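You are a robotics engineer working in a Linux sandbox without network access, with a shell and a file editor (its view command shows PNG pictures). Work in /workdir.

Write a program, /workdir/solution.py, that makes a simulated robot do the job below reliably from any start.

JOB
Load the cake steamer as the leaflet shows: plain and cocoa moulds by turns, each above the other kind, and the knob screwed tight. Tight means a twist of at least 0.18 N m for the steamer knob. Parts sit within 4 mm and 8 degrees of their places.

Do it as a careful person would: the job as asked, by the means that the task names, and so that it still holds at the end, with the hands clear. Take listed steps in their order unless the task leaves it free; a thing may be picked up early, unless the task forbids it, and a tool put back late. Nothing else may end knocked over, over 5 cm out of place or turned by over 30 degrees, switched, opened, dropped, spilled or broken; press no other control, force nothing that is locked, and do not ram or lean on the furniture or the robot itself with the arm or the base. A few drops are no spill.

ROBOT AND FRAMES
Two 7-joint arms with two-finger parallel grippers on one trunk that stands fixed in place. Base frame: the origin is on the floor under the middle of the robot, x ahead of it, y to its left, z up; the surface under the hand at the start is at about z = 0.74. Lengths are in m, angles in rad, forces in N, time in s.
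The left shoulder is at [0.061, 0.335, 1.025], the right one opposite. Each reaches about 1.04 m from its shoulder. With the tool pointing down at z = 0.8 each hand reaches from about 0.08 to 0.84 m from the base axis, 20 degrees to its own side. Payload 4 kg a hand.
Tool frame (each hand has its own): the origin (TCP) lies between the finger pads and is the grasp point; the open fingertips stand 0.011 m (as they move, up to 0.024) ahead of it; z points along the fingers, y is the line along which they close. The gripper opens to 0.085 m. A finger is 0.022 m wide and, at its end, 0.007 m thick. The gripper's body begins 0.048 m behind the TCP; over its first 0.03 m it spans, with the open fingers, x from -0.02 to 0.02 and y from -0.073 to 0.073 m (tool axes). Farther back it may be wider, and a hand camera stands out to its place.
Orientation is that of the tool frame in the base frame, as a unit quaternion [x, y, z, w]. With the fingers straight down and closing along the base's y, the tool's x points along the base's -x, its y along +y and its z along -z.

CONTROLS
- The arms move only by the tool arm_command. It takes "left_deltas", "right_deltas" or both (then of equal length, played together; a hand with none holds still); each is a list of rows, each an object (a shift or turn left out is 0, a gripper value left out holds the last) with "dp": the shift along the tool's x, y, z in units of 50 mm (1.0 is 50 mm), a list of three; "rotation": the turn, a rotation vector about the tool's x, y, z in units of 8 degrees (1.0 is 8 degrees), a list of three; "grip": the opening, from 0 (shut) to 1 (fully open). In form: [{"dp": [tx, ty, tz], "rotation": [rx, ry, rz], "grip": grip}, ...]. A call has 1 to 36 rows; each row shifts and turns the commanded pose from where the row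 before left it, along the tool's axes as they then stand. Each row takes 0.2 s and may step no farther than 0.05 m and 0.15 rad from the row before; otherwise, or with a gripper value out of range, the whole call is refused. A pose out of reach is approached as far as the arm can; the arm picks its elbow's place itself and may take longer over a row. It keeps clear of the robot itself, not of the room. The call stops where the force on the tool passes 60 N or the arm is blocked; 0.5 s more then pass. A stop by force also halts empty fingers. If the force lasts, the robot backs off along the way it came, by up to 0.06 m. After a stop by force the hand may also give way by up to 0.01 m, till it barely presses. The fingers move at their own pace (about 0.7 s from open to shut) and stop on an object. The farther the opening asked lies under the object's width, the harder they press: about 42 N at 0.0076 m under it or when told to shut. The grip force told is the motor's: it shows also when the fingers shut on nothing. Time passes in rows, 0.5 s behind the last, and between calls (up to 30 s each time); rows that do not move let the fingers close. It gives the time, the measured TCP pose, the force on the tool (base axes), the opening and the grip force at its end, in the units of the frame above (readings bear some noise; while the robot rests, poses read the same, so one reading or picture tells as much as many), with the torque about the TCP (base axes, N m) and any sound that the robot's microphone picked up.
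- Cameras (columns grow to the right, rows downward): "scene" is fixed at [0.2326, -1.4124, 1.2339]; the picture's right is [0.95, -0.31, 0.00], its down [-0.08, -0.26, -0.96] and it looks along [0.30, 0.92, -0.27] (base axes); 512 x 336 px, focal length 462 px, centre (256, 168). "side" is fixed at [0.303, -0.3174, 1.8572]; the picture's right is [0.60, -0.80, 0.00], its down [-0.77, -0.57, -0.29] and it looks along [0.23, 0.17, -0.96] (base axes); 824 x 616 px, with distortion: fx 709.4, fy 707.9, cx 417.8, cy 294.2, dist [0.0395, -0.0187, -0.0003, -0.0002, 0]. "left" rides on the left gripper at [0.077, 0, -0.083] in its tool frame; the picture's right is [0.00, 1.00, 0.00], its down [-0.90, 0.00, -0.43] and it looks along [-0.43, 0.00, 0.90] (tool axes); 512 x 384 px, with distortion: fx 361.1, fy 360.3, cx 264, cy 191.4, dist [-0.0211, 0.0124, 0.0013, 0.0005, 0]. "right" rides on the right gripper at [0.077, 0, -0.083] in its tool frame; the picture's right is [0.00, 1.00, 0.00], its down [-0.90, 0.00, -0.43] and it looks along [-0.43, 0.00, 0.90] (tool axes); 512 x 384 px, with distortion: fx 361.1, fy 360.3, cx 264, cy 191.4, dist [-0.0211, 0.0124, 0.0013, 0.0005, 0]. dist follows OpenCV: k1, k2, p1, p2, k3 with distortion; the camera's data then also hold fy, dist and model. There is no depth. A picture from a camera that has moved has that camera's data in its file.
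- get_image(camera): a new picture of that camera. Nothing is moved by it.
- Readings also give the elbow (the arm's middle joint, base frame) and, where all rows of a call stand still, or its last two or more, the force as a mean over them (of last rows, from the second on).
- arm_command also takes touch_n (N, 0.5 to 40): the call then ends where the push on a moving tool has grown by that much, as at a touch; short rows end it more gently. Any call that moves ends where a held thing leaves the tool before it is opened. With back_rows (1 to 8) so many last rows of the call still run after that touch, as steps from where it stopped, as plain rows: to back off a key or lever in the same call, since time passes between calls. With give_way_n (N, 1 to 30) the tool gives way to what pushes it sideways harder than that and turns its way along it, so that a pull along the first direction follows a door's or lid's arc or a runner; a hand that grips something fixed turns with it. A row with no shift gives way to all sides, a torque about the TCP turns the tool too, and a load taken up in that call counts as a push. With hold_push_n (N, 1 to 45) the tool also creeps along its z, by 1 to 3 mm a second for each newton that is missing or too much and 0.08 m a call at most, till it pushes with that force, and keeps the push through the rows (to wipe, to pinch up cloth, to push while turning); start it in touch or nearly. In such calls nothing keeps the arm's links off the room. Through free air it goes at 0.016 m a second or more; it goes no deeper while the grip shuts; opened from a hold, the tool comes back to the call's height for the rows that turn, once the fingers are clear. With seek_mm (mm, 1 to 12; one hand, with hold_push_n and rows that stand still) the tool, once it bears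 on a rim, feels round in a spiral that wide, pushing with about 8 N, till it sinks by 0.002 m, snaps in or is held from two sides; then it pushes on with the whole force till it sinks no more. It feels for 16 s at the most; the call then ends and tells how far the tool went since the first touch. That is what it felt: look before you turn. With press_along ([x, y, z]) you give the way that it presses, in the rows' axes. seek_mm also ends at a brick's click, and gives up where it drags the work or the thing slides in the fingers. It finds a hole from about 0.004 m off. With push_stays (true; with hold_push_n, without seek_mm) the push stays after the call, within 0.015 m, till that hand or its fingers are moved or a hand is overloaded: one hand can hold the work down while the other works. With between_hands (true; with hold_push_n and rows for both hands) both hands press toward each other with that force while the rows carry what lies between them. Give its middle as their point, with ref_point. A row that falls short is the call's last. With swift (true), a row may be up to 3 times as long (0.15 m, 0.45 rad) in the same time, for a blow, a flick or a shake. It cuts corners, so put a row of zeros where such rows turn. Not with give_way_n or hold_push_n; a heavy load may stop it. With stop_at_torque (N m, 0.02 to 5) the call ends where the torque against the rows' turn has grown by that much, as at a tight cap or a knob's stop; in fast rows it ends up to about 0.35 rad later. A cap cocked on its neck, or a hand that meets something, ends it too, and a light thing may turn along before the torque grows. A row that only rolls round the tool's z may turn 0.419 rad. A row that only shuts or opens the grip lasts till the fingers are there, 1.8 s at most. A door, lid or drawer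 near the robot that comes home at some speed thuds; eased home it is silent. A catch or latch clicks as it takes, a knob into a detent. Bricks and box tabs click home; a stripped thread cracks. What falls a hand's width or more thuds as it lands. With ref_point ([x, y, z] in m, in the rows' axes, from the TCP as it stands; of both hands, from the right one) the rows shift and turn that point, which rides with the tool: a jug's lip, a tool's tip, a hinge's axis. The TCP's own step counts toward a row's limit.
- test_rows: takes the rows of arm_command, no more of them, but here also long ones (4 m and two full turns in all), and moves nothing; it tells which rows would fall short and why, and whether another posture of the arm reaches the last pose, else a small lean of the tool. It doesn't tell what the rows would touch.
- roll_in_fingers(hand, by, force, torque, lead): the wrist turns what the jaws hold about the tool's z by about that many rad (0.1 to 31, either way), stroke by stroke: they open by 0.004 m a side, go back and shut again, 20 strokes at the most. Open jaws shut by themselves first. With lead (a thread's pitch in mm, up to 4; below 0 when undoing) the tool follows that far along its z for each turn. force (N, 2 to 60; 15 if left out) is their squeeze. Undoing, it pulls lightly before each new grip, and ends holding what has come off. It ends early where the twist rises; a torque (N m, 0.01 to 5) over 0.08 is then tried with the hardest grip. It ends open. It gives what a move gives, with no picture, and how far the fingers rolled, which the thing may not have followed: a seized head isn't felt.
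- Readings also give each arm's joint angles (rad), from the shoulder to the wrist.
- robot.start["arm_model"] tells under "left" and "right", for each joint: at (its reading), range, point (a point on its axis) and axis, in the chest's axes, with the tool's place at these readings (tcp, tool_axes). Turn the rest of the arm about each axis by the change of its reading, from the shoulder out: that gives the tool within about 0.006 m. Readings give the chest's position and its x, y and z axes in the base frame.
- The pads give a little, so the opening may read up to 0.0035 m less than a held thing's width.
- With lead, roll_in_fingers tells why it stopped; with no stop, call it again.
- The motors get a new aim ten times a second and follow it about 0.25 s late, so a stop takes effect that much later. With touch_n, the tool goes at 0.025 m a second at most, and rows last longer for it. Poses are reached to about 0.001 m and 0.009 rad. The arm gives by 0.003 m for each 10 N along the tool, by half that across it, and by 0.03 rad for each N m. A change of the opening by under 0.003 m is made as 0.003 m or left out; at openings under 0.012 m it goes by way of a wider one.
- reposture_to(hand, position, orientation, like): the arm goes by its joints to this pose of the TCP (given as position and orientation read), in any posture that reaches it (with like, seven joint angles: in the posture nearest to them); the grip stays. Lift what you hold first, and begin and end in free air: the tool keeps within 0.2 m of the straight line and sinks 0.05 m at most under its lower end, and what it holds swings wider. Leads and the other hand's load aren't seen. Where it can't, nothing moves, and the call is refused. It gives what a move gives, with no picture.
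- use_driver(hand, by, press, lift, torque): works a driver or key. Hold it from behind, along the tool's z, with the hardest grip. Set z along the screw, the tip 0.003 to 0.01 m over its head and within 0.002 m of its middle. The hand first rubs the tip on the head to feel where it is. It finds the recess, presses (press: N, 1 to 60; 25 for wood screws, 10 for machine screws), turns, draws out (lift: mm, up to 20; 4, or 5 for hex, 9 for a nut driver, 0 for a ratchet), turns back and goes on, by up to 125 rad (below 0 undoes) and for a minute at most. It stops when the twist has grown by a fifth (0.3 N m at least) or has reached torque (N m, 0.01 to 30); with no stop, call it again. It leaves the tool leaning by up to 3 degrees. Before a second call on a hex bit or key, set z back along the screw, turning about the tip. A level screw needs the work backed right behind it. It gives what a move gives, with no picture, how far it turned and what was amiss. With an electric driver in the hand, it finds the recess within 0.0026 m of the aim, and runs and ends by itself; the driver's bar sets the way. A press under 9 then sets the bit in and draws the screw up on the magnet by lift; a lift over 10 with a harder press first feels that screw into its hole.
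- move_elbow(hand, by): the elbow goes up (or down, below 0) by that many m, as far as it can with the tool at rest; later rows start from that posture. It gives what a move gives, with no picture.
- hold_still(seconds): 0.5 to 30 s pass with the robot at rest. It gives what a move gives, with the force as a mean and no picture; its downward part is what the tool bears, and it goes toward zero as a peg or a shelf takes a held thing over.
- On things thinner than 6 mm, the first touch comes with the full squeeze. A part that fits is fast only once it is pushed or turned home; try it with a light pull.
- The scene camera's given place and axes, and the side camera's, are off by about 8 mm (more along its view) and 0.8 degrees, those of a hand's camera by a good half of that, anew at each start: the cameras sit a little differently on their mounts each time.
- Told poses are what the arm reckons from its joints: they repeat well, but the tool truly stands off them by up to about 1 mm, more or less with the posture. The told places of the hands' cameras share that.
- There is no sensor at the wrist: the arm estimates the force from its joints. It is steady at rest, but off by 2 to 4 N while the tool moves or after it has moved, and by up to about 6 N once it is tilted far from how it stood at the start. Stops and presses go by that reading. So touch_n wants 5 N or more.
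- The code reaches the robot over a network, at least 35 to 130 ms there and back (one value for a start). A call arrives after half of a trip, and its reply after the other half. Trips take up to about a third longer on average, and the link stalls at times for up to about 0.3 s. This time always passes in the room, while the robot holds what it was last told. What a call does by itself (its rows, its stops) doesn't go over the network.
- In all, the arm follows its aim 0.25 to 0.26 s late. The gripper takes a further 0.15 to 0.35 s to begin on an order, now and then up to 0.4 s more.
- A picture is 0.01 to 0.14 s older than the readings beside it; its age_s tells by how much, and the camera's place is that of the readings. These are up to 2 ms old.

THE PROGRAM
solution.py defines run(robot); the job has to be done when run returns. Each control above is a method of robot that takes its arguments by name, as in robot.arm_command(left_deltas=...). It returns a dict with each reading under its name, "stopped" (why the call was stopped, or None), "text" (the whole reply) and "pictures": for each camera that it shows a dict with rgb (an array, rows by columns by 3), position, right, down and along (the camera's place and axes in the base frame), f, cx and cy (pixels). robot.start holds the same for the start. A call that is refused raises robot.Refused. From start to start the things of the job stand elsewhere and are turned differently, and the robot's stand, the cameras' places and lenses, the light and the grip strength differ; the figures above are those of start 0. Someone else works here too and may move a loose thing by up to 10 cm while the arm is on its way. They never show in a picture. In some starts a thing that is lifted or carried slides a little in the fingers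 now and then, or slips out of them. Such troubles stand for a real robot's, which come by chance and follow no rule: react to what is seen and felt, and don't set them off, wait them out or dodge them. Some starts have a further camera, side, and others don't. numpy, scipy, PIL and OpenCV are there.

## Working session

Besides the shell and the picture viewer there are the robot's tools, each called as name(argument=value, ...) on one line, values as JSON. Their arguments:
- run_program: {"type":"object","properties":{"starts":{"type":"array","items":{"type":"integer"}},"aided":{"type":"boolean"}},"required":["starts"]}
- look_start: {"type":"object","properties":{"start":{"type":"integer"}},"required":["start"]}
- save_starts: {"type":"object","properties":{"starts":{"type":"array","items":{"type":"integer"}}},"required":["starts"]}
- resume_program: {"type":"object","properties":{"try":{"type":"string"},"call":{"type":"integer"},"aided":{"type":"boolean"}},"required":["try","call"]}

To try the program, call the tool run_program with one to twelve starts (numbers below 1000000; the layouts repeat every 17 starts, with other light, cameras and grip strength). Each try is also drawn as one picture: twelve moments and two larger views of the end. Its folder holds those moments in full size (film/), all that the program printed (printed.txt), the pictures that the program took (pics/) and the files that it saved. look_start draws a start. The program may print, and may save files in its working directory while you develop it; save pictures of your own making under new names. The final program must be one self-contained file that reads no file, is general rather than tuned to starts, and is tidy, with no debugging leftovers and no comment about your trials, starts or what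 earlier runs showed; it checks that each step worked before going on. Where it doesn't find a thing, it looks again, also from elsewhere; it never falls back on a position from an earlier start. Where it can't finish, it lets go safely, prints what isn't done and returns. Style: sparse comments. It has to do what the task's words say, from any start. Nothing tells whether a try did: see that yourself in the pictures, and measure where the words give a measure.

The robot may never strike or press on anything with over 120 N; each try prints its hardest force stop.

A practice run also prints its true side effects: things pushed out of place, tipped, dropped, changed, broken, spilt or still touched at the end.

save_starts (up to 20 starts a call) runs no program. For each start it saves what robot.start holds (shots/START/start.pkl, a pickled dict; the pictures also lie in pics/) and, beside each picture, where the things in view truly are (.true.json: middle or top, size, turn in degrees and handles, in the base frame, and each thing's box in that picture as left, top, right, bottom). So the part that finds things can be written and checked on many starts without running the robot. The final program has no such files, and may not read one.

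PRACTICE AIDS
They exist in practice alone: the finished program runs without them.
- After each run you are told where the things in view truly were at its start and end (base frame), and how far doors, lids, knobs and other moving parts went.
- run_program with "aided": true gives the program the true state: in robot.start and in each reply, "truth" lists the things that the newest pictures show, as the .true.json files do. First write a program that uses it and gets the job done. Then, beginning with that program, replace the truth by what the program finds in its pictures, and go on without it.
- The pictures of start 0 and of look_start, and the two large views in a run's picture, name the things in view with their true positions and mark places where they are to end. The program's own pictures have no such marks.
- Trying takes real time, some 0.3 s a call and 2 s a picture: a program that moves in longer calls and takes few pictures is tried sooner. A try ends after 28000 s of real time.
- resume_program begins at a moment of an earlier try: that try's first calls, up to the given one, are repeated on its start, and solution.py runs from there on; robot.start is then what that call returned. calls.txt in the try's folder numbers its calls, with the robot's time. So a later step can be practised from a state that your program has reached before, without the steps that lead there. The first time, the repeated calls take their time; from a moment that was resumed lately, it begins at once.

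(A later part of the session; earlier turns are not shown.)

run_program(starts=[0,3,2,4], aided=true)

```text
start 0: the program ran to its end; ended at 1003 s after 686 calls; force stops 0; side effects: none; picture: runs/021_start0/film.png
truly, at the start (base frame, m): steamer stand middle [0.646, -0.144, 0.834], turned 4.0 degrees; steamer tier middle [0.717, 0.155, 0.753], turned -90.0 degrees; drip cover middle [0.71, -0.498, 0.757], turned 79.0 degrees; spacer tube middle [0.61, 0.08, 0.761], turned 85.0 degrees; spacer tube middle [0.659, -0.353, 0.761], turned 180.0 degrees; grip sleeve middle [0.796, -0.01, 0.754], turned 80.0 degrees; plain batter mould middle [0.542, 0.116, 0.76], turned -164.0 degrees; cocoa batter mould middle [0.55, 0.011, 0.76], turned 135.0 degrees; cocoa batter mould middle [0.65, 0.018, 0.76], turned -90.0 degrees; plain batter mould middle [0.539, 0.212, 0.76], turned -11.0 degrees; cocoa batter mould middle [0.58, -0.349, 0.76], turned 161.0 degrees; plain batter mould middle [0.565, -0.535, 0.76], turned -90.0 degrees; plain batter mould middle [0.565, -0.445, 0.76], turned -90.0 degrees; cocoa batter mould middle [0.413, -0.412, 0.756], turned -82.0 degrees; steamer knob middle [0.777, -0.345, 0.753], turned -90.0 degrees; brown baking tray middle [0.665, -0.44, 0.746], turned -90.0 degrees
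truly, at the end (base frame, m): steamer stand middle [0.623, -0.183, 0.834], turned -128.0 degrees; steamer tier middle [0.623, -0.183, 0.829], turned 143.0 degrees; drip cover middle [0.623, -0.183, 0.885], turned -50.0 degrees; spacer tube middle [0.623, -0.183, 0.803], turned -46.0 degrees; spacer tube middle [0.623, -0.183, 0.855], turned 49.0 degrees; grip sleeve middle [0.623, -0.183, 0.908], turned -39.0 degrees; plain batter mould middle [0.571, -0.19, 0.822], turned 66.0 degrees; cocoa batter mould middle [0.616, -0.131, 0.822], turned 5.0 degrees; cocoa batter mould middle [0.674, -0.178, 0.771], turned 138.0 degrees; plain batter mould middle [0.629, -0.236, 0.771], turned -143.0 degrees; cocoa batter mould middle [0.572, -0.191, 0.771], turned 29.0 degrees; plain batter mould middle [0.675, -0.176, 0.822], turned 141.0 degrees; plain batter mould middle [0.616, -0.133, 0.771], turned 139.0 degrees; cocoa batter mould middle [0.631, -0.235, 0.822], turned 97.0 degrees; steamer knob middle [0.623, -0.183, 0.929], turned -47.0 degrees; steamer leaflet middle [0.922, -0.168, 0.873], turned -90.0 degrees
Not done: the knob does not get tight

start 3: the program ran to its end; ended at 270 s after 158 calls; force stops 0; side effects: st tier is still touched; picture: runs/021_start3/film.png
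truly, at the start (base frame, m): steamer stand middle [0.651, -0.077, 0.834], turned 81.0 degrees; steamer tier middle [0.667, 0.255, 0.753], turned -90.0 degrees; drip cover middle [0.667, -0.385, 0.757], turned -90.0 degrees; spacer tube middle [0.665, 0.104, 0.761], turned -57.0 degrees; spacer tube middle [0.67, -0.245, 0.761], turned -90.0 degrees; grip sleeve middle [0.727, 0.1, 0.754], turned -179.0 degrees; plain batter mould middle [0.515, 0.215, 0.76], turned -90.0 degrees; cocoa batter mould middle [0.5, 0.095, 0.76], turned -170.0 degrees; cocoa batter mould middle [0.597, 0.092, 0.76], turned -113.0 degrees; plain batter mould middle [0.515, 0.305, 0.76], turned -90.0 degrees; cocoa batter mould middle [0.6, -0.248, 0.76], turned -90.0 degrees; plain batter mould middle [0.515, -0.435, 0.76], turned -90.0 degrees; plain batter mould middle [0.528, -0.347, 0.76], turned -36.0 degrees; cocoa batter mould middle [0.407, -0.23, 0.756], turned 110.0 degrees; steamer knob middle [0.739, -0.231, 0.753], turned 147.0 degrees; brown baking tray middle [0.615, -0.34, 0.746], turned -90.0 degrees
truly, at the end (base frame, m): steamer stand middle [0.56, -0.083, 0.834], turned 80.0 degrees; steamer tier middle [0.666, 0.255, 0.807], turned -90.0 degrees; drip cover middle [0.667, -0.385, 0.757], turned -90.0 degrees; spacer tube middle [0.665, 0.104, 0.761], turned -57.0 degrees; spacer tube middle [0.561, -0.083, 0.803], turned -89.0 degrees; grip sleeve middle [0.727, 0.1, 0.754], turned -179.0 degrees; plain batter mould middle [0.515, 0.215, 0.76], turned -90.0 degrees; cocoa batter mould middle [0.5, 0.095, 0.76], turned -170.0 degrees; cocoa batter mould middle [0.53, -0.04, 0.771], turned -113.0 degrees; plain batter mould middle [0.603, -0.052, 0.771],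 turned -89.0 degrees; cocoa batter mould middle [0.589, -0.125, 0.771], turned -90.0 degrees; plain batter mould middle [0.517, -0.112, 0.771], turned -89.0 degrees; plain batter mould middle [0.528, -0.347, 0.76], turned -36.0 degrees; cocoa batter mould middle [0.407, -0.23, 0.756], turned 110.0 degrees; steamer knob middle [0.739, -0.231, 0.753], turned 147.0 degrees; black baking tray middle [0.615, 0.21, 0.746], turned -90.0 degrees
Not done: the left hand has no clear way

start 2: the program ran to its end; ended at 326 s after 189 calls; force stops 0; side effects: none; picture: runs/021_start2/film.png
truly, at the start (base frame, m): steamer stand middle [0.622, -0.062, 0.834], turned 81.0 degrees; steamer tier middle [0.656, 0.275, 0.753], turned -91.0 degrees; drip cover middle [0.667, -0.385, 0.757], turned -90.0 degrees; spacer tube middle [0.669, 0.123, 0.761], turned 114.0 degrees; spacer tube middle [0.673, -0.218, 0.761], turned 160.0 degrees; grip sleeve middle [0.73, 0.14, 0.754], turned -96.0 degrees; plain batter mould middle [0.503, 0.239, 0.76], turned -91.0 degrees; cocoa batter mould middle [0.501, 0.149, 0.76], turned -91.0 degrees; cocoa batter mould middle [0.586, 0.14, 0.76], turned -91.0 degrees; plain batter mould middle [0.495, 0.313, 0.76], turned 162.0 degrees; cocoa batter mould middle [0.609, -0.227, 0.76], turned -122.0 degrees; plain batter mould middle [0.515, -0.435, 0.76], turned -90.0 degrees; plain batter mould middle [0.534, -0.326, 0.76], turned -85.0 degrees; cocoa batter mould middle [0.379, -0.242, 0.756], turned -1.0 degrees; steamer knob middle [0.727, -0.245, 0.753], turned -90.0 degrees; black baking tray middle [0.603, 0.232, 0.746], turned -91.0 degrees
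truly, at the end (base frame, m): steamer stand middle [0.622, -0.062, 0.834], turned 81.0 degrees; steamer tier middle [0.622, -0.062, 0.83], turned 171.0 degrees; drip cover middle [0.667, -0.385, 0.757], turned -90.0 degrees; spacer tube middle [0.669, 0.123, 0.761], turned 114.0 degrees; spacer tube middle [0.622, -0.062, 0.803], turned 159.0 degrees; grip sleeve middle [0.73, 0.14, 0.754], turned -96.0 degrees; plain batter mould middle [0.664, -0.032, 0.771], turned -91.0 degrees; cocoa batter mould middle [0.559, 0.139, 0.76], turned -94.0 degrees; cocoa batter mould middle [0.592, -0.02, 0.771], turned -111.0 degrees; plain batter mould middle [0.592, -0.019, 0.82], turned 163.0 degrees; cocoa batter mould middle [0.653, -0.105, 0.771], turned -122.0 degrees; plain batter mould middle [0.579, -0.093, 0.771], turned -90.0 degrees; plain batter mould middle [0.534, -0.326, 0.76], turned -85.0 degrees; cocoa batter mould middle [0.379, -0.242, 0.756], turned -1.0 degrees; steamer knob middle [0.727, -0.245, 0.753], turned -90.0 degrees; black baking tray middle [0.603, 0.232, 0.746], turned -91.0 degrees
Not done: the cocoa is no longer where it was

start 4: the program ran to its end; ended at 1040 s after 705 calls; force stops 0; side effects: none; picture: runs/021_start4/film.png
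truly, at the start (base frame, m): steamer stand middle [0.669, -0.061, 0.834], turned 88.0 degrees; steamer tier middle [0.767, 0.255, 0.753], turned -90.0 degrees; drip cover middle [0.767, -0.385, 0.757], turned -90.0 degrees; spacer tube middle [0.77, 0.115, 0.761], turned -90.0 degrees; spacer tube middle [0.77, -0.245, 0.761], turned -90.0 degrees; grip sleeve middle [0.827, 0.115, 0.754], turned -90.0 degrees; plain batter mould middle [0.593, 0.249, 0.76], turned 91.0 degrees; cocoa batter mould middle [0.625, 0.113, 0.76], turned -71.0 degrees; cocoa batter mould middle [0.7, 0.118, 0.76], turned -90.0 degrees; plain batter mould middle [0.601, 0.331, 0.76], turned -5.0 degrees; cocoa batter mould middle [0.7, -0.248, 0.76], turned -90.0 degrees; plain batter mould middle [0.615, -0.435, 0.76], turned -90.0 degrees; plain batter mould middle [0.615, -0.345, 0.76], turned -90.0 degrees; cocoa batter mould middle [0.464, -0.249, 0.756], turned 55.0 degrees; steamer knob middle [0.837, -0.223, 0.753], turned 156.0 degrees
truly, at the end (base frame, m): steamer stand middle [0.625, -0.039, 0.834], turned 166.0 degrees; steamer tier middle [0.624, -0.039, 0.829], turned -14.0 degrees; drip cover middle [0.624, -0.039, 0.885], turned -12.0 degrees; spacer tube middle [0.624, -0.039, 0.855], turned -11.0 degrees; spacer tube middle [0.625, -0.039, 0.803], turned -12.0 degrees; grip sleeve middle [0.624, -0.039, 0.908], turned -15.0 degrees; plain batter mould middle [0.58, -0.065, 0.822], turned 165.0 degrees; cocoa batter mould middle [0.651, -0.084, 0.822], turned 5.0 degrees; cocoa batter mould middle [0.718, 0.177, 0.76], turned -90.0 degrees; plain batter mould middle [0.597, 0.006, 0.771], turned 72.0 degrees; cocoa batter mould middle [0.579, -0.066, 0.771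], turned -12.0 degrees; plain batter mould middle [0.651, -0.084, 0.771], turned -12.0 degrees; plain batter mould middle [0.669, -0.012, 0.822], turned 7.0 degrees; steamer knob middle [0.625, -0.039, 0.93], turned -168.0 degrees; steamer leaflet middle [0.979, -0.067, 0.873], turned -91.0 degrees; black baking tray middle [0.715, 0.21, 0.746], turned -90.0 degrees
Not done: the knob does not get tight
```

```bash
cd /workdir; f(){ grep -v "stopped: stopped in row.*changed by as much" $1 | sed 's/np.float64//g' | cut -c1-${2:-190}; }; f runs/021_start0/dev.txt | tail -n +24 | grep -v "feel left [01]" | tail -52; echo; f runs/021_start3/dev.txt | tail -12; echo;  f runs/021_start4/dev.txt | grep "==\|refind\|TROUBLE\|stopped"
```

```text
[127 t208 x39]   stack 0.83/180 stand err [-1.4  0.5 -2.2] tilt 0.0/0 yaw 0.1 | cocoa err [-1.1 -0.1 -2.5] tilt 0.0/0 s=0.93/55
[129 t209 x40]   stack 0.83/176 stand err [-1.5  0.4 -2.1] tilt 0.0/0 yaw 0.1 | cocoa err [-1.1 -0.3 -2.5] tilt 0.0/0 s=1.00/55
[129 t209 x40] == 4 spacer right cost 1.53 lean 38 h -250->-250
[132 t214 x41]   refind 0.65 moved [-0.8  0.   0.4] spacer err [-0.9  0.1 -0. ] tilt 0.0/0
[139 t225 x42]   load 0.90/0.87 spacer err [-0.8 -0.3  1. ] tilt 0.2/1 moved [-0.5  0.  -0.1] w 0.0175 prior  err [-0.7 -0.6  0.7] tilt 0.2/1
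[147 t243 x43]   stack 0.88/180 stand err [-2.   2.1 -2.1] tilt 0.0/0 yaw -0.7 | spacer err [-1.9  1.2 -2.1] tilt 0.0/0 s=0.88/17
[149 t244 x44]   stack 0.88/181 stand err [-2.   1.  -1.6] tilt 0.0/0 yaw -0.8 | spacer err [-1.9  0.1 -1.6] tilt 0.0/0 s=0.81/16
[149 t244 x44] == 5 tier right cost 1.29 lean 35 h -280->-276
[152 t249 x45]   refind 0.87 moved [-1.4  1.   0.6] tier err [-1.5  1.3  0.3] tilt 0.0/0 yaw 0.1
[159 t262 x46]   load 0.87/0.88 tier err [-1.2  0.3  0.3] tilt 0.3/0 yaw 0.1 moved [ 0.5  0.3 -0.1] w 0.0206 prior  err [-0.8  0.7  0.5] tilt 0.2/0 yaw -0.1
[167 t279 x47]   stack 0.91/622 stand err [-1.9  1.1 -1.1] tilt 0.0/0 yaw -1.1 | tier err [-1.9  0.8 -1.2] tilt 0.5/0 yaw -0.0 s=0.91/622
[167 t279 x47] == 6 plain right cost 0.01 lean 0 h -250->-250
[170 t284 x48]   refind 0.89 moved [ 0.6 -0.2  1.8] plain err [-0.4  1.8  1.2] tilt 0.0/0
[177 t296 x49]   load 0.91/0.92 plain err [-1.3  0.2  2.3] tilt 0.5/0 moved [ 0.3 -0.2 -0.4] w 0.0539 prior  err [-1.6  0.5  1.8] tilt 0.4/0
[177 t296 x49]   stack 0.86/436 stand err [-0.7  1.   0.1] tilt 0.0/0 yaw -0.7 | tier err [-0.9  1.2  0.5] tilt 0.3/0 yaw 0.1 s=0.86/436
[184 t305 x50]   stack 0.88/537 stand err [-1.7  1.  -0.1] tilt 0.0/0 yaw -1.0 | plain err [-2.4  0.   1.9] tilt 2.4/3 s=0.98/83
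[184 t305 x50] == 7 cocoa right cost 0.09 lean 0 h -100->-100
[187 t311 x51]   refind 0.73 moved [-0.5  0.7  0.2] cocoa err [-0.9  0.5 -0.4] tilt 0.0/0
[194 t322 x52]   load 0.84/0.81 cocoa err [-0.6  0.3 -0.7] tilt 0.3/0 moved [-0.1 -0.1 -0.1] w 0.0532 prior  err [-0.5  0.4 -0.8] tilt 0.3/0
[194 t322 x52]   stack 0.83/338 stand err [-1.6  1.   0. ] tilt 0.0/0 yaw -0.9 | plain err [-1.6  0.1  1.7] tilt 2.8/3 s=0.92/52
[201 t332 x53]   stack 0.85/431 stand err [-1.5  1.2 -0.6] tilt 0.0/0 yaw -0.7 | cocoa err [-1.3  0.5 -0. ] tilt 2.7/3 s=1.00/63
[201 t332 x53] == 8 plain right cost 0.13 lean 0 h -10->-10
[204 t337 x54]   refind 0.86 moved [-0.6  0.2  1.2] plain err [-1.   0.3  1. ] tilt 0.0/0
[211 t349 x55]   load 0.92/0.91 plain err [-1.2  1.1  0.9] tilt 0.3/0 moved [ 0.4  0.  -0.2] w 0.0539 prior  err [-0.8  1.   0.7] tilt 0.3/0
[211 t349 x55]   stack 0.91/317 stand err [-1.4  0.6  0.1] tilt 0.0/0 yaw -0.9 | cocoa err [-0.8  1.1  2.8] tilt 2.5/3 s=0.98/53
[218 t360 x56]   stack 0.94/312 stand err [-0.1  0.8 -0.4] tilt 0.0/0 yaw -1.6 | plain err [-0.1  0.6 -1. ] tilt 1.4/0 s=0.90/82
[218 t360 x56] == 9 cocoa right cost 0.77 lean 8 h -260->-310
[221 t367 x57]   refind 0.65 moved [ 0.4 -0.3 -0.4] cocoa err [-1.   1.8  0.5] tilt 0.0/0
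[228 t380 x58]   load 0.47/0.77 cocoa err [-1.7  0.4  1.5] tilt 0.5/0 moved [ 1.5  0.4 -0.5] w 0.0539 prior  err [-0.3  1.4  1.2] tilt 0.3/0
[228 t380 x58]   stack 0.82/207 stand err [-2.  -0.2 -0.6] tilt 0.0/0 yaw -1.4 | plain err [-1.1 -0.1 -0.7] tilt 0.5/0 s=0.80/85
[235 t391 x59]   stack 0.87/203 stand err [-1.4  0.8 -0.8] tilt 0.0/0 yaw -1.5 | cocoa err [-2.1  1.3 -1. ] tilt 0.6/0 s=0.90/80
[238 t393 x60]   stack 0.81/157 stand err [-1.1  0.1  0.1] tilt 0.0/0 yaw -1.6 | cocoa err [-1.4 -0.  -0.7] tilt 0.9/0 s=0.80/64
[238 t393 x60] == 10 spacer right cost 1.07 lean -34 h -250->-250
[241 t397 x61]   refind 0.76 moved [-0.3  0.1 -0.1] spacer err [-1.   1.5 -0. ] tilt 0.0/0
[248 t408 x62]   load 0.79/0.83 spacer err [-1.3  1.1 -0.1] tilt 0.1/0 moved [0.2 0.2 0.1] w 0.0175 prior  err [-1.2  1.3 -0.1] tilt 0.0/0
[256 t421 x63]   stack 0.93/195 stand err [-1.2 -0.1 -0.6] tilt 0.0/0 yaw -1.6 | spacer err [-0.3  0.  -0.7] tilt 0.0/0 s=0.84/31
[259 t424 x64]   stack 0.84/179 stand err [-1.6  0.8 -0.5] tilt 0.0/0 yaw -1.7 | spacer err [-0.9  0.5 -0.6] tilt 0.0/0 s=0.82/50
[259 t424 x64] == 11 cover right cost 0.52 lean -20 h -250->-250
[262 t429 x65]   refind 0.88 moved [-0.4 -1.1 -0.5] cover err [-1.   0.7 -0. ] tilt 0.0/0
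[269 t442 x66]   load 0.84/0.83 cover err [-1.3  0.6  0. ] tilt 0.3/0 moved [-1.1  0.3  0.4] w 0.0203 prior  err [-0.7 -0.1  0.8] tilt 0.3/0
[277 t454 x67]   stack 0.99/273 stand err [-1.3  0.1 -0.2] tilt 0.0/0 yaw -1.7 | cover err [-1.3  1.2 -0.3] tilt 0.5/0 s=0.99/273
[281 t466 x68]   stack 0.99/198 stand err [ 0.3 -0.4  0.2] tilt 0.0/0 yaw -1.7 | cover err [0.3 0.5 0.2] tilt 0.3/0 s=0.99/198
[281 t466 x68] == 12 sleeve left cost 0.28 lean -30 h 120->120
[284 t471 x69]   refind 0.87 moved [0.1 0.2 0.3] sleeve err [-0.   0.7 -0.7] tilt 0.0/0
[291 t482 x70]   load 0.60/0.62 sleeve err [-0.7  0.6 -0.6] tilt 0.2/0 moved [-0.  -0.   0.1] w 0.0203 prior  err [-0.7  0.6 -0.5] tilt 0.2/0
[299 t493 x71]   stack 0.98/223 stand err [-0.  -0.2 -0.2] tilt 0.0/0 yaw -1.7 | sleeve err [-0.1 -0.1 -0.1] tilt 0.0/0 s=0.99/76
[303 t501 x72]   stack 0.95/212 stand err [-1.   0.   0.3] tilt 0.0/0 yaw -1.7 | sleeve err [-1.   0.2  0.5] tilt 0.0/0 s=0.90/96
[303 t501 x72] == 13 knob right cost 0.05 lean -10 h -130->-130
[306 t508 x73]   refind 0.60 moved [-0.5 -0.1 -0.1] knob err [-0.9  1.4 -0.5] tilt 0.0/0
[313 t518 x74]   load 0.43/0.67 knob err [-1.8 -0.4 -3.4] tilt 0.3/0 moved [-1.9 -0.1  2. ] w 0.0311 prior  err [-0.7  0.7 -1.1] tilt 0.3/0
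[686 t1003 x74] TROUBLE the knob does not get tight
[686 t1003 x74] end, real 2215 cpu 45

[132 t221 x41]   refind 0.63 moved [-0.4 -0.7 -0.5] spacer err [-0.5 -0.7 -0.6] tilt 0.0/0
[135 t225 x41]   feel left 0.5 F [1.  1.4 0.5]
[139 t230 x42]   load 0.77/0.82 spacer err [ 0.6  0.2 -0.3] tilt 0.3/0 moved [-0.6  0.1 -0.8] w 0.0176 prior  err [ 0.7  0.2 -1.2] tilt 0.3/0
[141 t235 x42]   feel left 0.3 F [-0.4  1.8  0.2]
[142 t240 x42]   feel left 1.4 F [0.6 1.2 3.6]
[147 t248 x43]   stack 0.90/184 stand err [-0.3  0.5 -1.6] tilt 0.0/0 yaw -0.3 | spacer err [-1.3  0.5 -1.6] tilt 0.0/0 s=0.81/26
[150 t258 x44]   stack 0.96/181 stand err [-0.2  0.5 -1.2] tilt 0.0/0 yaw -0.1 | spacer err [-1.3  0.6 -1.1] tilt 0.0/0 s=0.89/19
[150 t258 x44] == 5 tier left cost 1.69 lean 35 h 70->240
[153 t263 x45]   refind 0.90 moved [0.  0.2 0.1] tier err [-0.1  0.3 -0. ] tilt 0.0/0 yaw 0.1
[156 t267 x45]   feel left 0.6 F [1.6 0.2 0.7]
[158 t270 x45] TROUBLE the left hand has no clear way
[158 t270 x45] end, real 321 cpu 33

[57 t92 x27] == 0 plain left cost 0.24 lean -24 h 90->90
[61 t109 x28]   refind 0.91 moved [-0.  -0.3 -0.3] plain err [-0.6  0.1  0.7] tilt 0.0/0
[75 t130 x30] == 1 cocoa right cost 0.19 lean -16 h -180->-180
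[79 t141 x31]   refind 0.88 moved [-0.3 -0.2  0.4] cocoa err [-1.  -0.5  0.2] tilt 0.0/0
[93 t164 x33] == 2 plain right cost 0.19 lean -16 h -90->-90
[96 t169 x34]   refind 0.82 moved [-0.2  0.3  1.5] plain err [-0.7 -1.   0.9] tilt 0.0/0
[110 t190 x36] == 3 cocoa right cost 1.24 lean 16 h -230->-230
[113 t197 x37]   refind 0.85 moved [ 0.4 -0.1 -0.8] cocoa err [-0.1 -0.5  0. ] tilt 0.0/0
[129 t221 x40] == 4 spacer right cost 1.56 lean 38 h -280->-280
[132 t226 x41]   refind 0.61 moved [ 0.2 -0.3  0.1] spacer err [-0.2 -1.1  0.1] tilt 0.0/0
[151 t266 x44] == 5 tier left cost 1.70 lean -32 h 100->97
[154 t270 x45]   refind 0.84 moved [ 0.1  0.2 -0.7] tier err [-0.3  0.1 -0.5] tilt 0.0/0 yaw -0.0
[169 t298 x47] == 6 plain left cost 0.02 lean 0 h 100->100
[172 t302 x48]   refind 0.64 moved [ 0.  -0.2  0.5] plain err [-0.6  0.1  1.1] tilt 0.0/0
[186 t320 x50] == 7 cocoa right cost 0.07 lean -16 h -130->-130
[190 t330 x51]   refind 0.89 moved [-0.  -1.9 -0.8] cocoa err [-0.5 -1.9 -2.1] tilt 0.0/0
[204 t353 x53] == 8 plain right cost 0.27 lean 0 h -30->-10
[207 t358 x54]   refind 0.78 moved [0.6 0.3 1.1] plain err [-0.3 -0.8  1.3] tilt 0.0/0
[221 t380 x56] == 9 cocoa left cost 2.21 lean -32 h 110->110
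[225 t389 x57]   refind 0.75 moved [0.5 0.8 0.1] cocoa err [-0.2  1.1 -0.8] tilt 0.0/0
[242 t412 x60] == 10 spacer left cost 1.07 lean -34 h 110->110
[245 t416 x61]   refind 0.82 moved [ 0.  -0.2  0.2] spacer err [-0.4 -0.  -1.1] tilt 0.0/0
[264 t449 x64] == 11 cover right cost 0.53 lean -20 h -110->-110
[267 t454 x65]   refind 0.90 moved [ 0.6 -0.1 -0.3] cover err [-0.3 -0.9  1.2] tilt 0.0/0
[287 t493 x68] == 12 sleeve left cost 0.28 lean -20 h 160->160
[290 t500 x69]   refind 0.83 moved [-0.6 -0.3  0.4] sleeve err [-0.7  0.1 -0.6] tilt 0.0/0
[309 t532 x72] == 13 knob right cost 0.10 lean -20 h -150->-150
[312 t538 x73]   refind 0.64 moved [-2.3 -0.7  0.5] knob err [-1.  -1.2 -1.6] tilt 0.0/0
[705 t1040 x74] TROUBLE the knob does not get tight
```

```bash
cd /workdir && wc -l src/*.py && cat src/a_model.py
```

```text
  179 src/a_model.py
  291 src/b_arm.py
  361 src/c_vision.py
  215 src/d_job.py
 1046 total
"""Loads the cake steamer: moulds, spacer, tier, moulds, spacer, cover, sleeve, knob."""
from collections import namedtuple
from copy import copy
from functools import lru_cache

import cv2
import numpy as np
from scipy.signal import fftconvolve
from scipy.spatial.transform import Rotation

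DEG = np.pi / 180
UP = np.array([0.0, 0.0, 1.0])
TABLE = 0.74
TRAY_FLOOR = 0.004
CLUTTER = 0.04

# Sizes in m. A solid is a cylinder with round holes (x, y, radius); a rough one shows no true edge.
Solid = namedtuple('Solid', 'radius bottom top holes rough', defaults=((), False))
# hold: the height of the fingertips over the part's foot; leans: of the hand, in degrees.
Shape = namedtuple('Shape', 'solids width hold leans')
PLATE = 0.0844
HOLES = tuple((0.0371 * x, 0.0371 * y, 0.0236) for x, y in ((1, 1), (-1, 1), (-1, -1), (1, -1)))
BORE = ((0, 0, 0.0062),)
ROD_TOP = 0.189
PLATES, MOULDS = ('stand', 'tier', 'cover'), ('plain', 'cocoa')
MOULD = Shape((Solid(0.0215, 0, 0.018, rough=True), Solid(0.027, 0.018, 0.032), Solid(0.0276, 0.032, 0.0323)),
              0.054, 0.021, (-32, -24, -16, 0, 8, 16, 24, 32))
SHAPES = {
    'plain': MOULD,
    'cocoa': MOULD,
    'spacer': Shape((Solid(0.0089, 0, 0.034, BORE),), 0.0176, 0.016, (-34, -28, -20, 0, 20, 30, 38)),
    'tier': Shape((Solid(PLATE, 0, 0.004, HOLES), Solid(0.0104, 0.004, 0.018)), 0.0208, 0.0058, (-32, 35)),
    'cover': Shape((Solid(0.0847, 0, 0.003), Solid(0.0104, 0.010, 0.026, BORE)), 0.0208, 0.012, (-30, -20, 20, 30)),
    'sleeve': Shape((Solid(0.0122, 0, 0.020, BORE),), 0.0244, 0.009, (-30, -20, 0, 10, 20, 30, 38)),
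    'knob': Shape((Solid(0.0155, 0, 0.018),), 0.032, 0.009, (-30, -20, -10, 0, 10, 20, 30)),
    'stand': Shape((Solid(PLATE, 0.028, 0.032, HOLES), Solid(0.0104, 0.032, 0.046),
                    Solid(0.0057, 0.046, 0.173, rough=True), Solid(0.0025, 0.173, ROD_TOP)), 0.008, 0.15, ()),
}
# The leaflet's steps: what goes in, the height of its foot over the stand's, and into which hole.
Step = namedtuple('Step', 'kind height hole', defaults=(None,))
STEPS = ([Step(MOULDS[k % 2], 0.014, k) for k in range(4)] + [Step('spacer', 0.046), Step('tier', 0.080)]
         + [Step(MOULDS[k % 2], 0.066, (k + 1) % 4) for k in range(4)]
         + [Step('spacer', 0.098), Step('cover', 0.132), Step('sleeve', 0.158), Step('knob', 0.178)])
TIER = 5
THREAD, PITCH = 0.005, 0.0008


class Trouble(Exception):
    pass


def unit(v):
    return v / np.linalg.norm(v, axis=-1, keepdims=True)


def turn(v):
    return Rotation.from_rotvec(v).as_matrix()


def wrap(angle, period=2 * np.pi):
    return (angle + period / 2) % period - period / 2


def level(v):
    return np.hypot(v[..., 0], v[..., 1])


def circle(count):
    around = np.arange(count) * 2 * np.pi / count
    return np.c_[np.cos(around), np.sin(around), 0 * around]


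class Thing:
    """A part, with p the middle of its foot and R its axes."""

    def __init__(self, kind, p, R=np.eye(3)):
        self.kind, self.shape = kind, SHAPES[kind]
        self.p, self.R = np.array(p, float), np.array(R, float)
        self.height = self.shape.solids[-1].top
        self.radius = max(s.radius for s in self.shape.solids)

    def copy(self):
        return Thing(self.kind, self.p, self.R)

    @property
    def yaw(self):
        return np.arctan2(self.R[1, 0], self.R[0, 0])

    @property
    def tilt(self):
        return np.arccos(np.clip(self.R[2, 2], -1, 1))

    def cylinders(self):
        x, y, z = self.p
        return [(x, y, s.radius, z + s.top) for s in self.shape.solids]


# A tool pose is [x, y, z, heading, lean]. The fingers close level; they lean from straight
# down toward the heading, which counts whole turns.
def attitude(heading, lean):
    heading, lean = np.broadcast_arrays(heading, lean)
    ch, sh, cl, sl = np.cos(heading), np.sin(heading), np.cos(lean), np.sin(lean)
    rows = [-cl * ch, -sh, sl * ch, -cl * sh, ch, sl * sh, -sl, 0 * cl, -cl]
    return np.stack(rows, -1).reshape(heading.shape + (3, 3))


def axes_of(pose):
    return attitude(pose[..., 3], pose[..., 4])


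def shifted(pose, by):
    return pose + np.r_[by, 0, 0]


def raised(pose, by):
    return shifted(pose, by * UP)


def fingertip(opening):
    return np.sqrt(0.05715 ** 2 - (opening / 2 - 0.005) ** 2) - 0.0325


def grip_pose(shape, foot, heading, lean):
    """The pose in which the lowest corners of the pads lie on the part's sides."""
    across = 0.0085 * np.clip(lean / (30 * DEG), -1, 1)
    point = foot + UP * (shape.hold + (0.011 - abs(across)) * abs(np.sin(lean)))
    tcp = point - attitude(heading, lean) @ [across, 0, fingertip(shape.width)]
    return np.concatenate([tcp, np.stack(np.broadcast_arrays(heading, lean), -1)], -1)


def finger_boxes(opening):
    y, tip = opening / 2, fingertip(opening)
    boxes = [(-0.011, 0.011, y, y + 0.007, tip - 0.006, tip),
             (-0.011, 0.011, y, y + 0.014, tip - 0.040, tip - 0.006),
             (-0.0195, 0.0195, y, y + 0.033, tip - 0.056, tip - 0.040),
             (-0.0195, 0.0195, y, y / 2 + 0.053, -0.05, tip - 0.056)]
    return boxes + [(a, b, -d, -c, e, f) for a, b, c, d, e, f in boxes]


EYE, GAZE = np.array([0.077, 0, -0.083]), np.array([-0.43, 0, 0.903])
BODY_BOXES = [(-0.0195, 0.0195, -0.073, 0.073, -0.095, -0.048),
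              (-0.055, -0.031, -0.018, 0.018, -0.120, -0.083),
              (0.035, 0.065, -0.006, 0.006, -0.125, -0.103),
              (0.062, 0.099, -0.015, 0.015, -0.116, -0.083),
              (0.035, 0.077, -0.047, 0.047, -0.170, -0.133)]


@lru_cache(maxsize=None)
def hand_points(opening):
    """Points on the skin of the fingers and of the body, in tool axes."""
    def skin(box):
        spans = np.reshape(box, (3, 2))
        ticks = [np.linspace(a, b, int((b - a) / 0.011) + 2) for a, b in spans]
        grid = np.stack(np.meshgrid(*ticks), -1).reshape(-1, 3)
        return grid[np.isin(grid[:, 0], spans[0]) | (grid[:, 2] == spans[2, 1])]
    barrel = [0.038 * circle(24) + UP * z for z in (-0.10, -0.12, -0.14, -0.16, -0.19, -0.22)]
    return (np.vstack([skin(box) for box in finger_boxes(opening)]),
            np.vstack([skin(box) for box in BODY_BOXES] + barrel))


def gap_to(points, cylinders):
    """For each set of points, its least distance to posts that rise from the table."""
    gap = np.full(len(points), 0.1)
    low, high = points.min(1) - 0.05, points.max(1) + 0.05
    for x, y, r, top in cylinders:
        near = ((low[:, 0] < x + r) & (high[:, 0] > x - r) & (low[:, 1] < y + r)
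                & (high[:, 1] > y - r) & (low[:, 2] < top))
        if near.any():
            q = points[near]
            out, over = np.hypot(q[..., 0] - x, q[..., 1] - y) - r, q[..., 2] - top
            if r > 0.05:
                over = 7 * over  # the height of a plate is known well
            d = np.where((out > 0) & (over > 0), np.hypot(out, over), np.maximum(out, over))
            gap[near] = np.minimum(gap[near], d.min(1))
    return gap


def placed_at(points, poses):
    return poses[:, None, :3] + points @ np.swapaxes(axes_of(poses), 1, 2)
```

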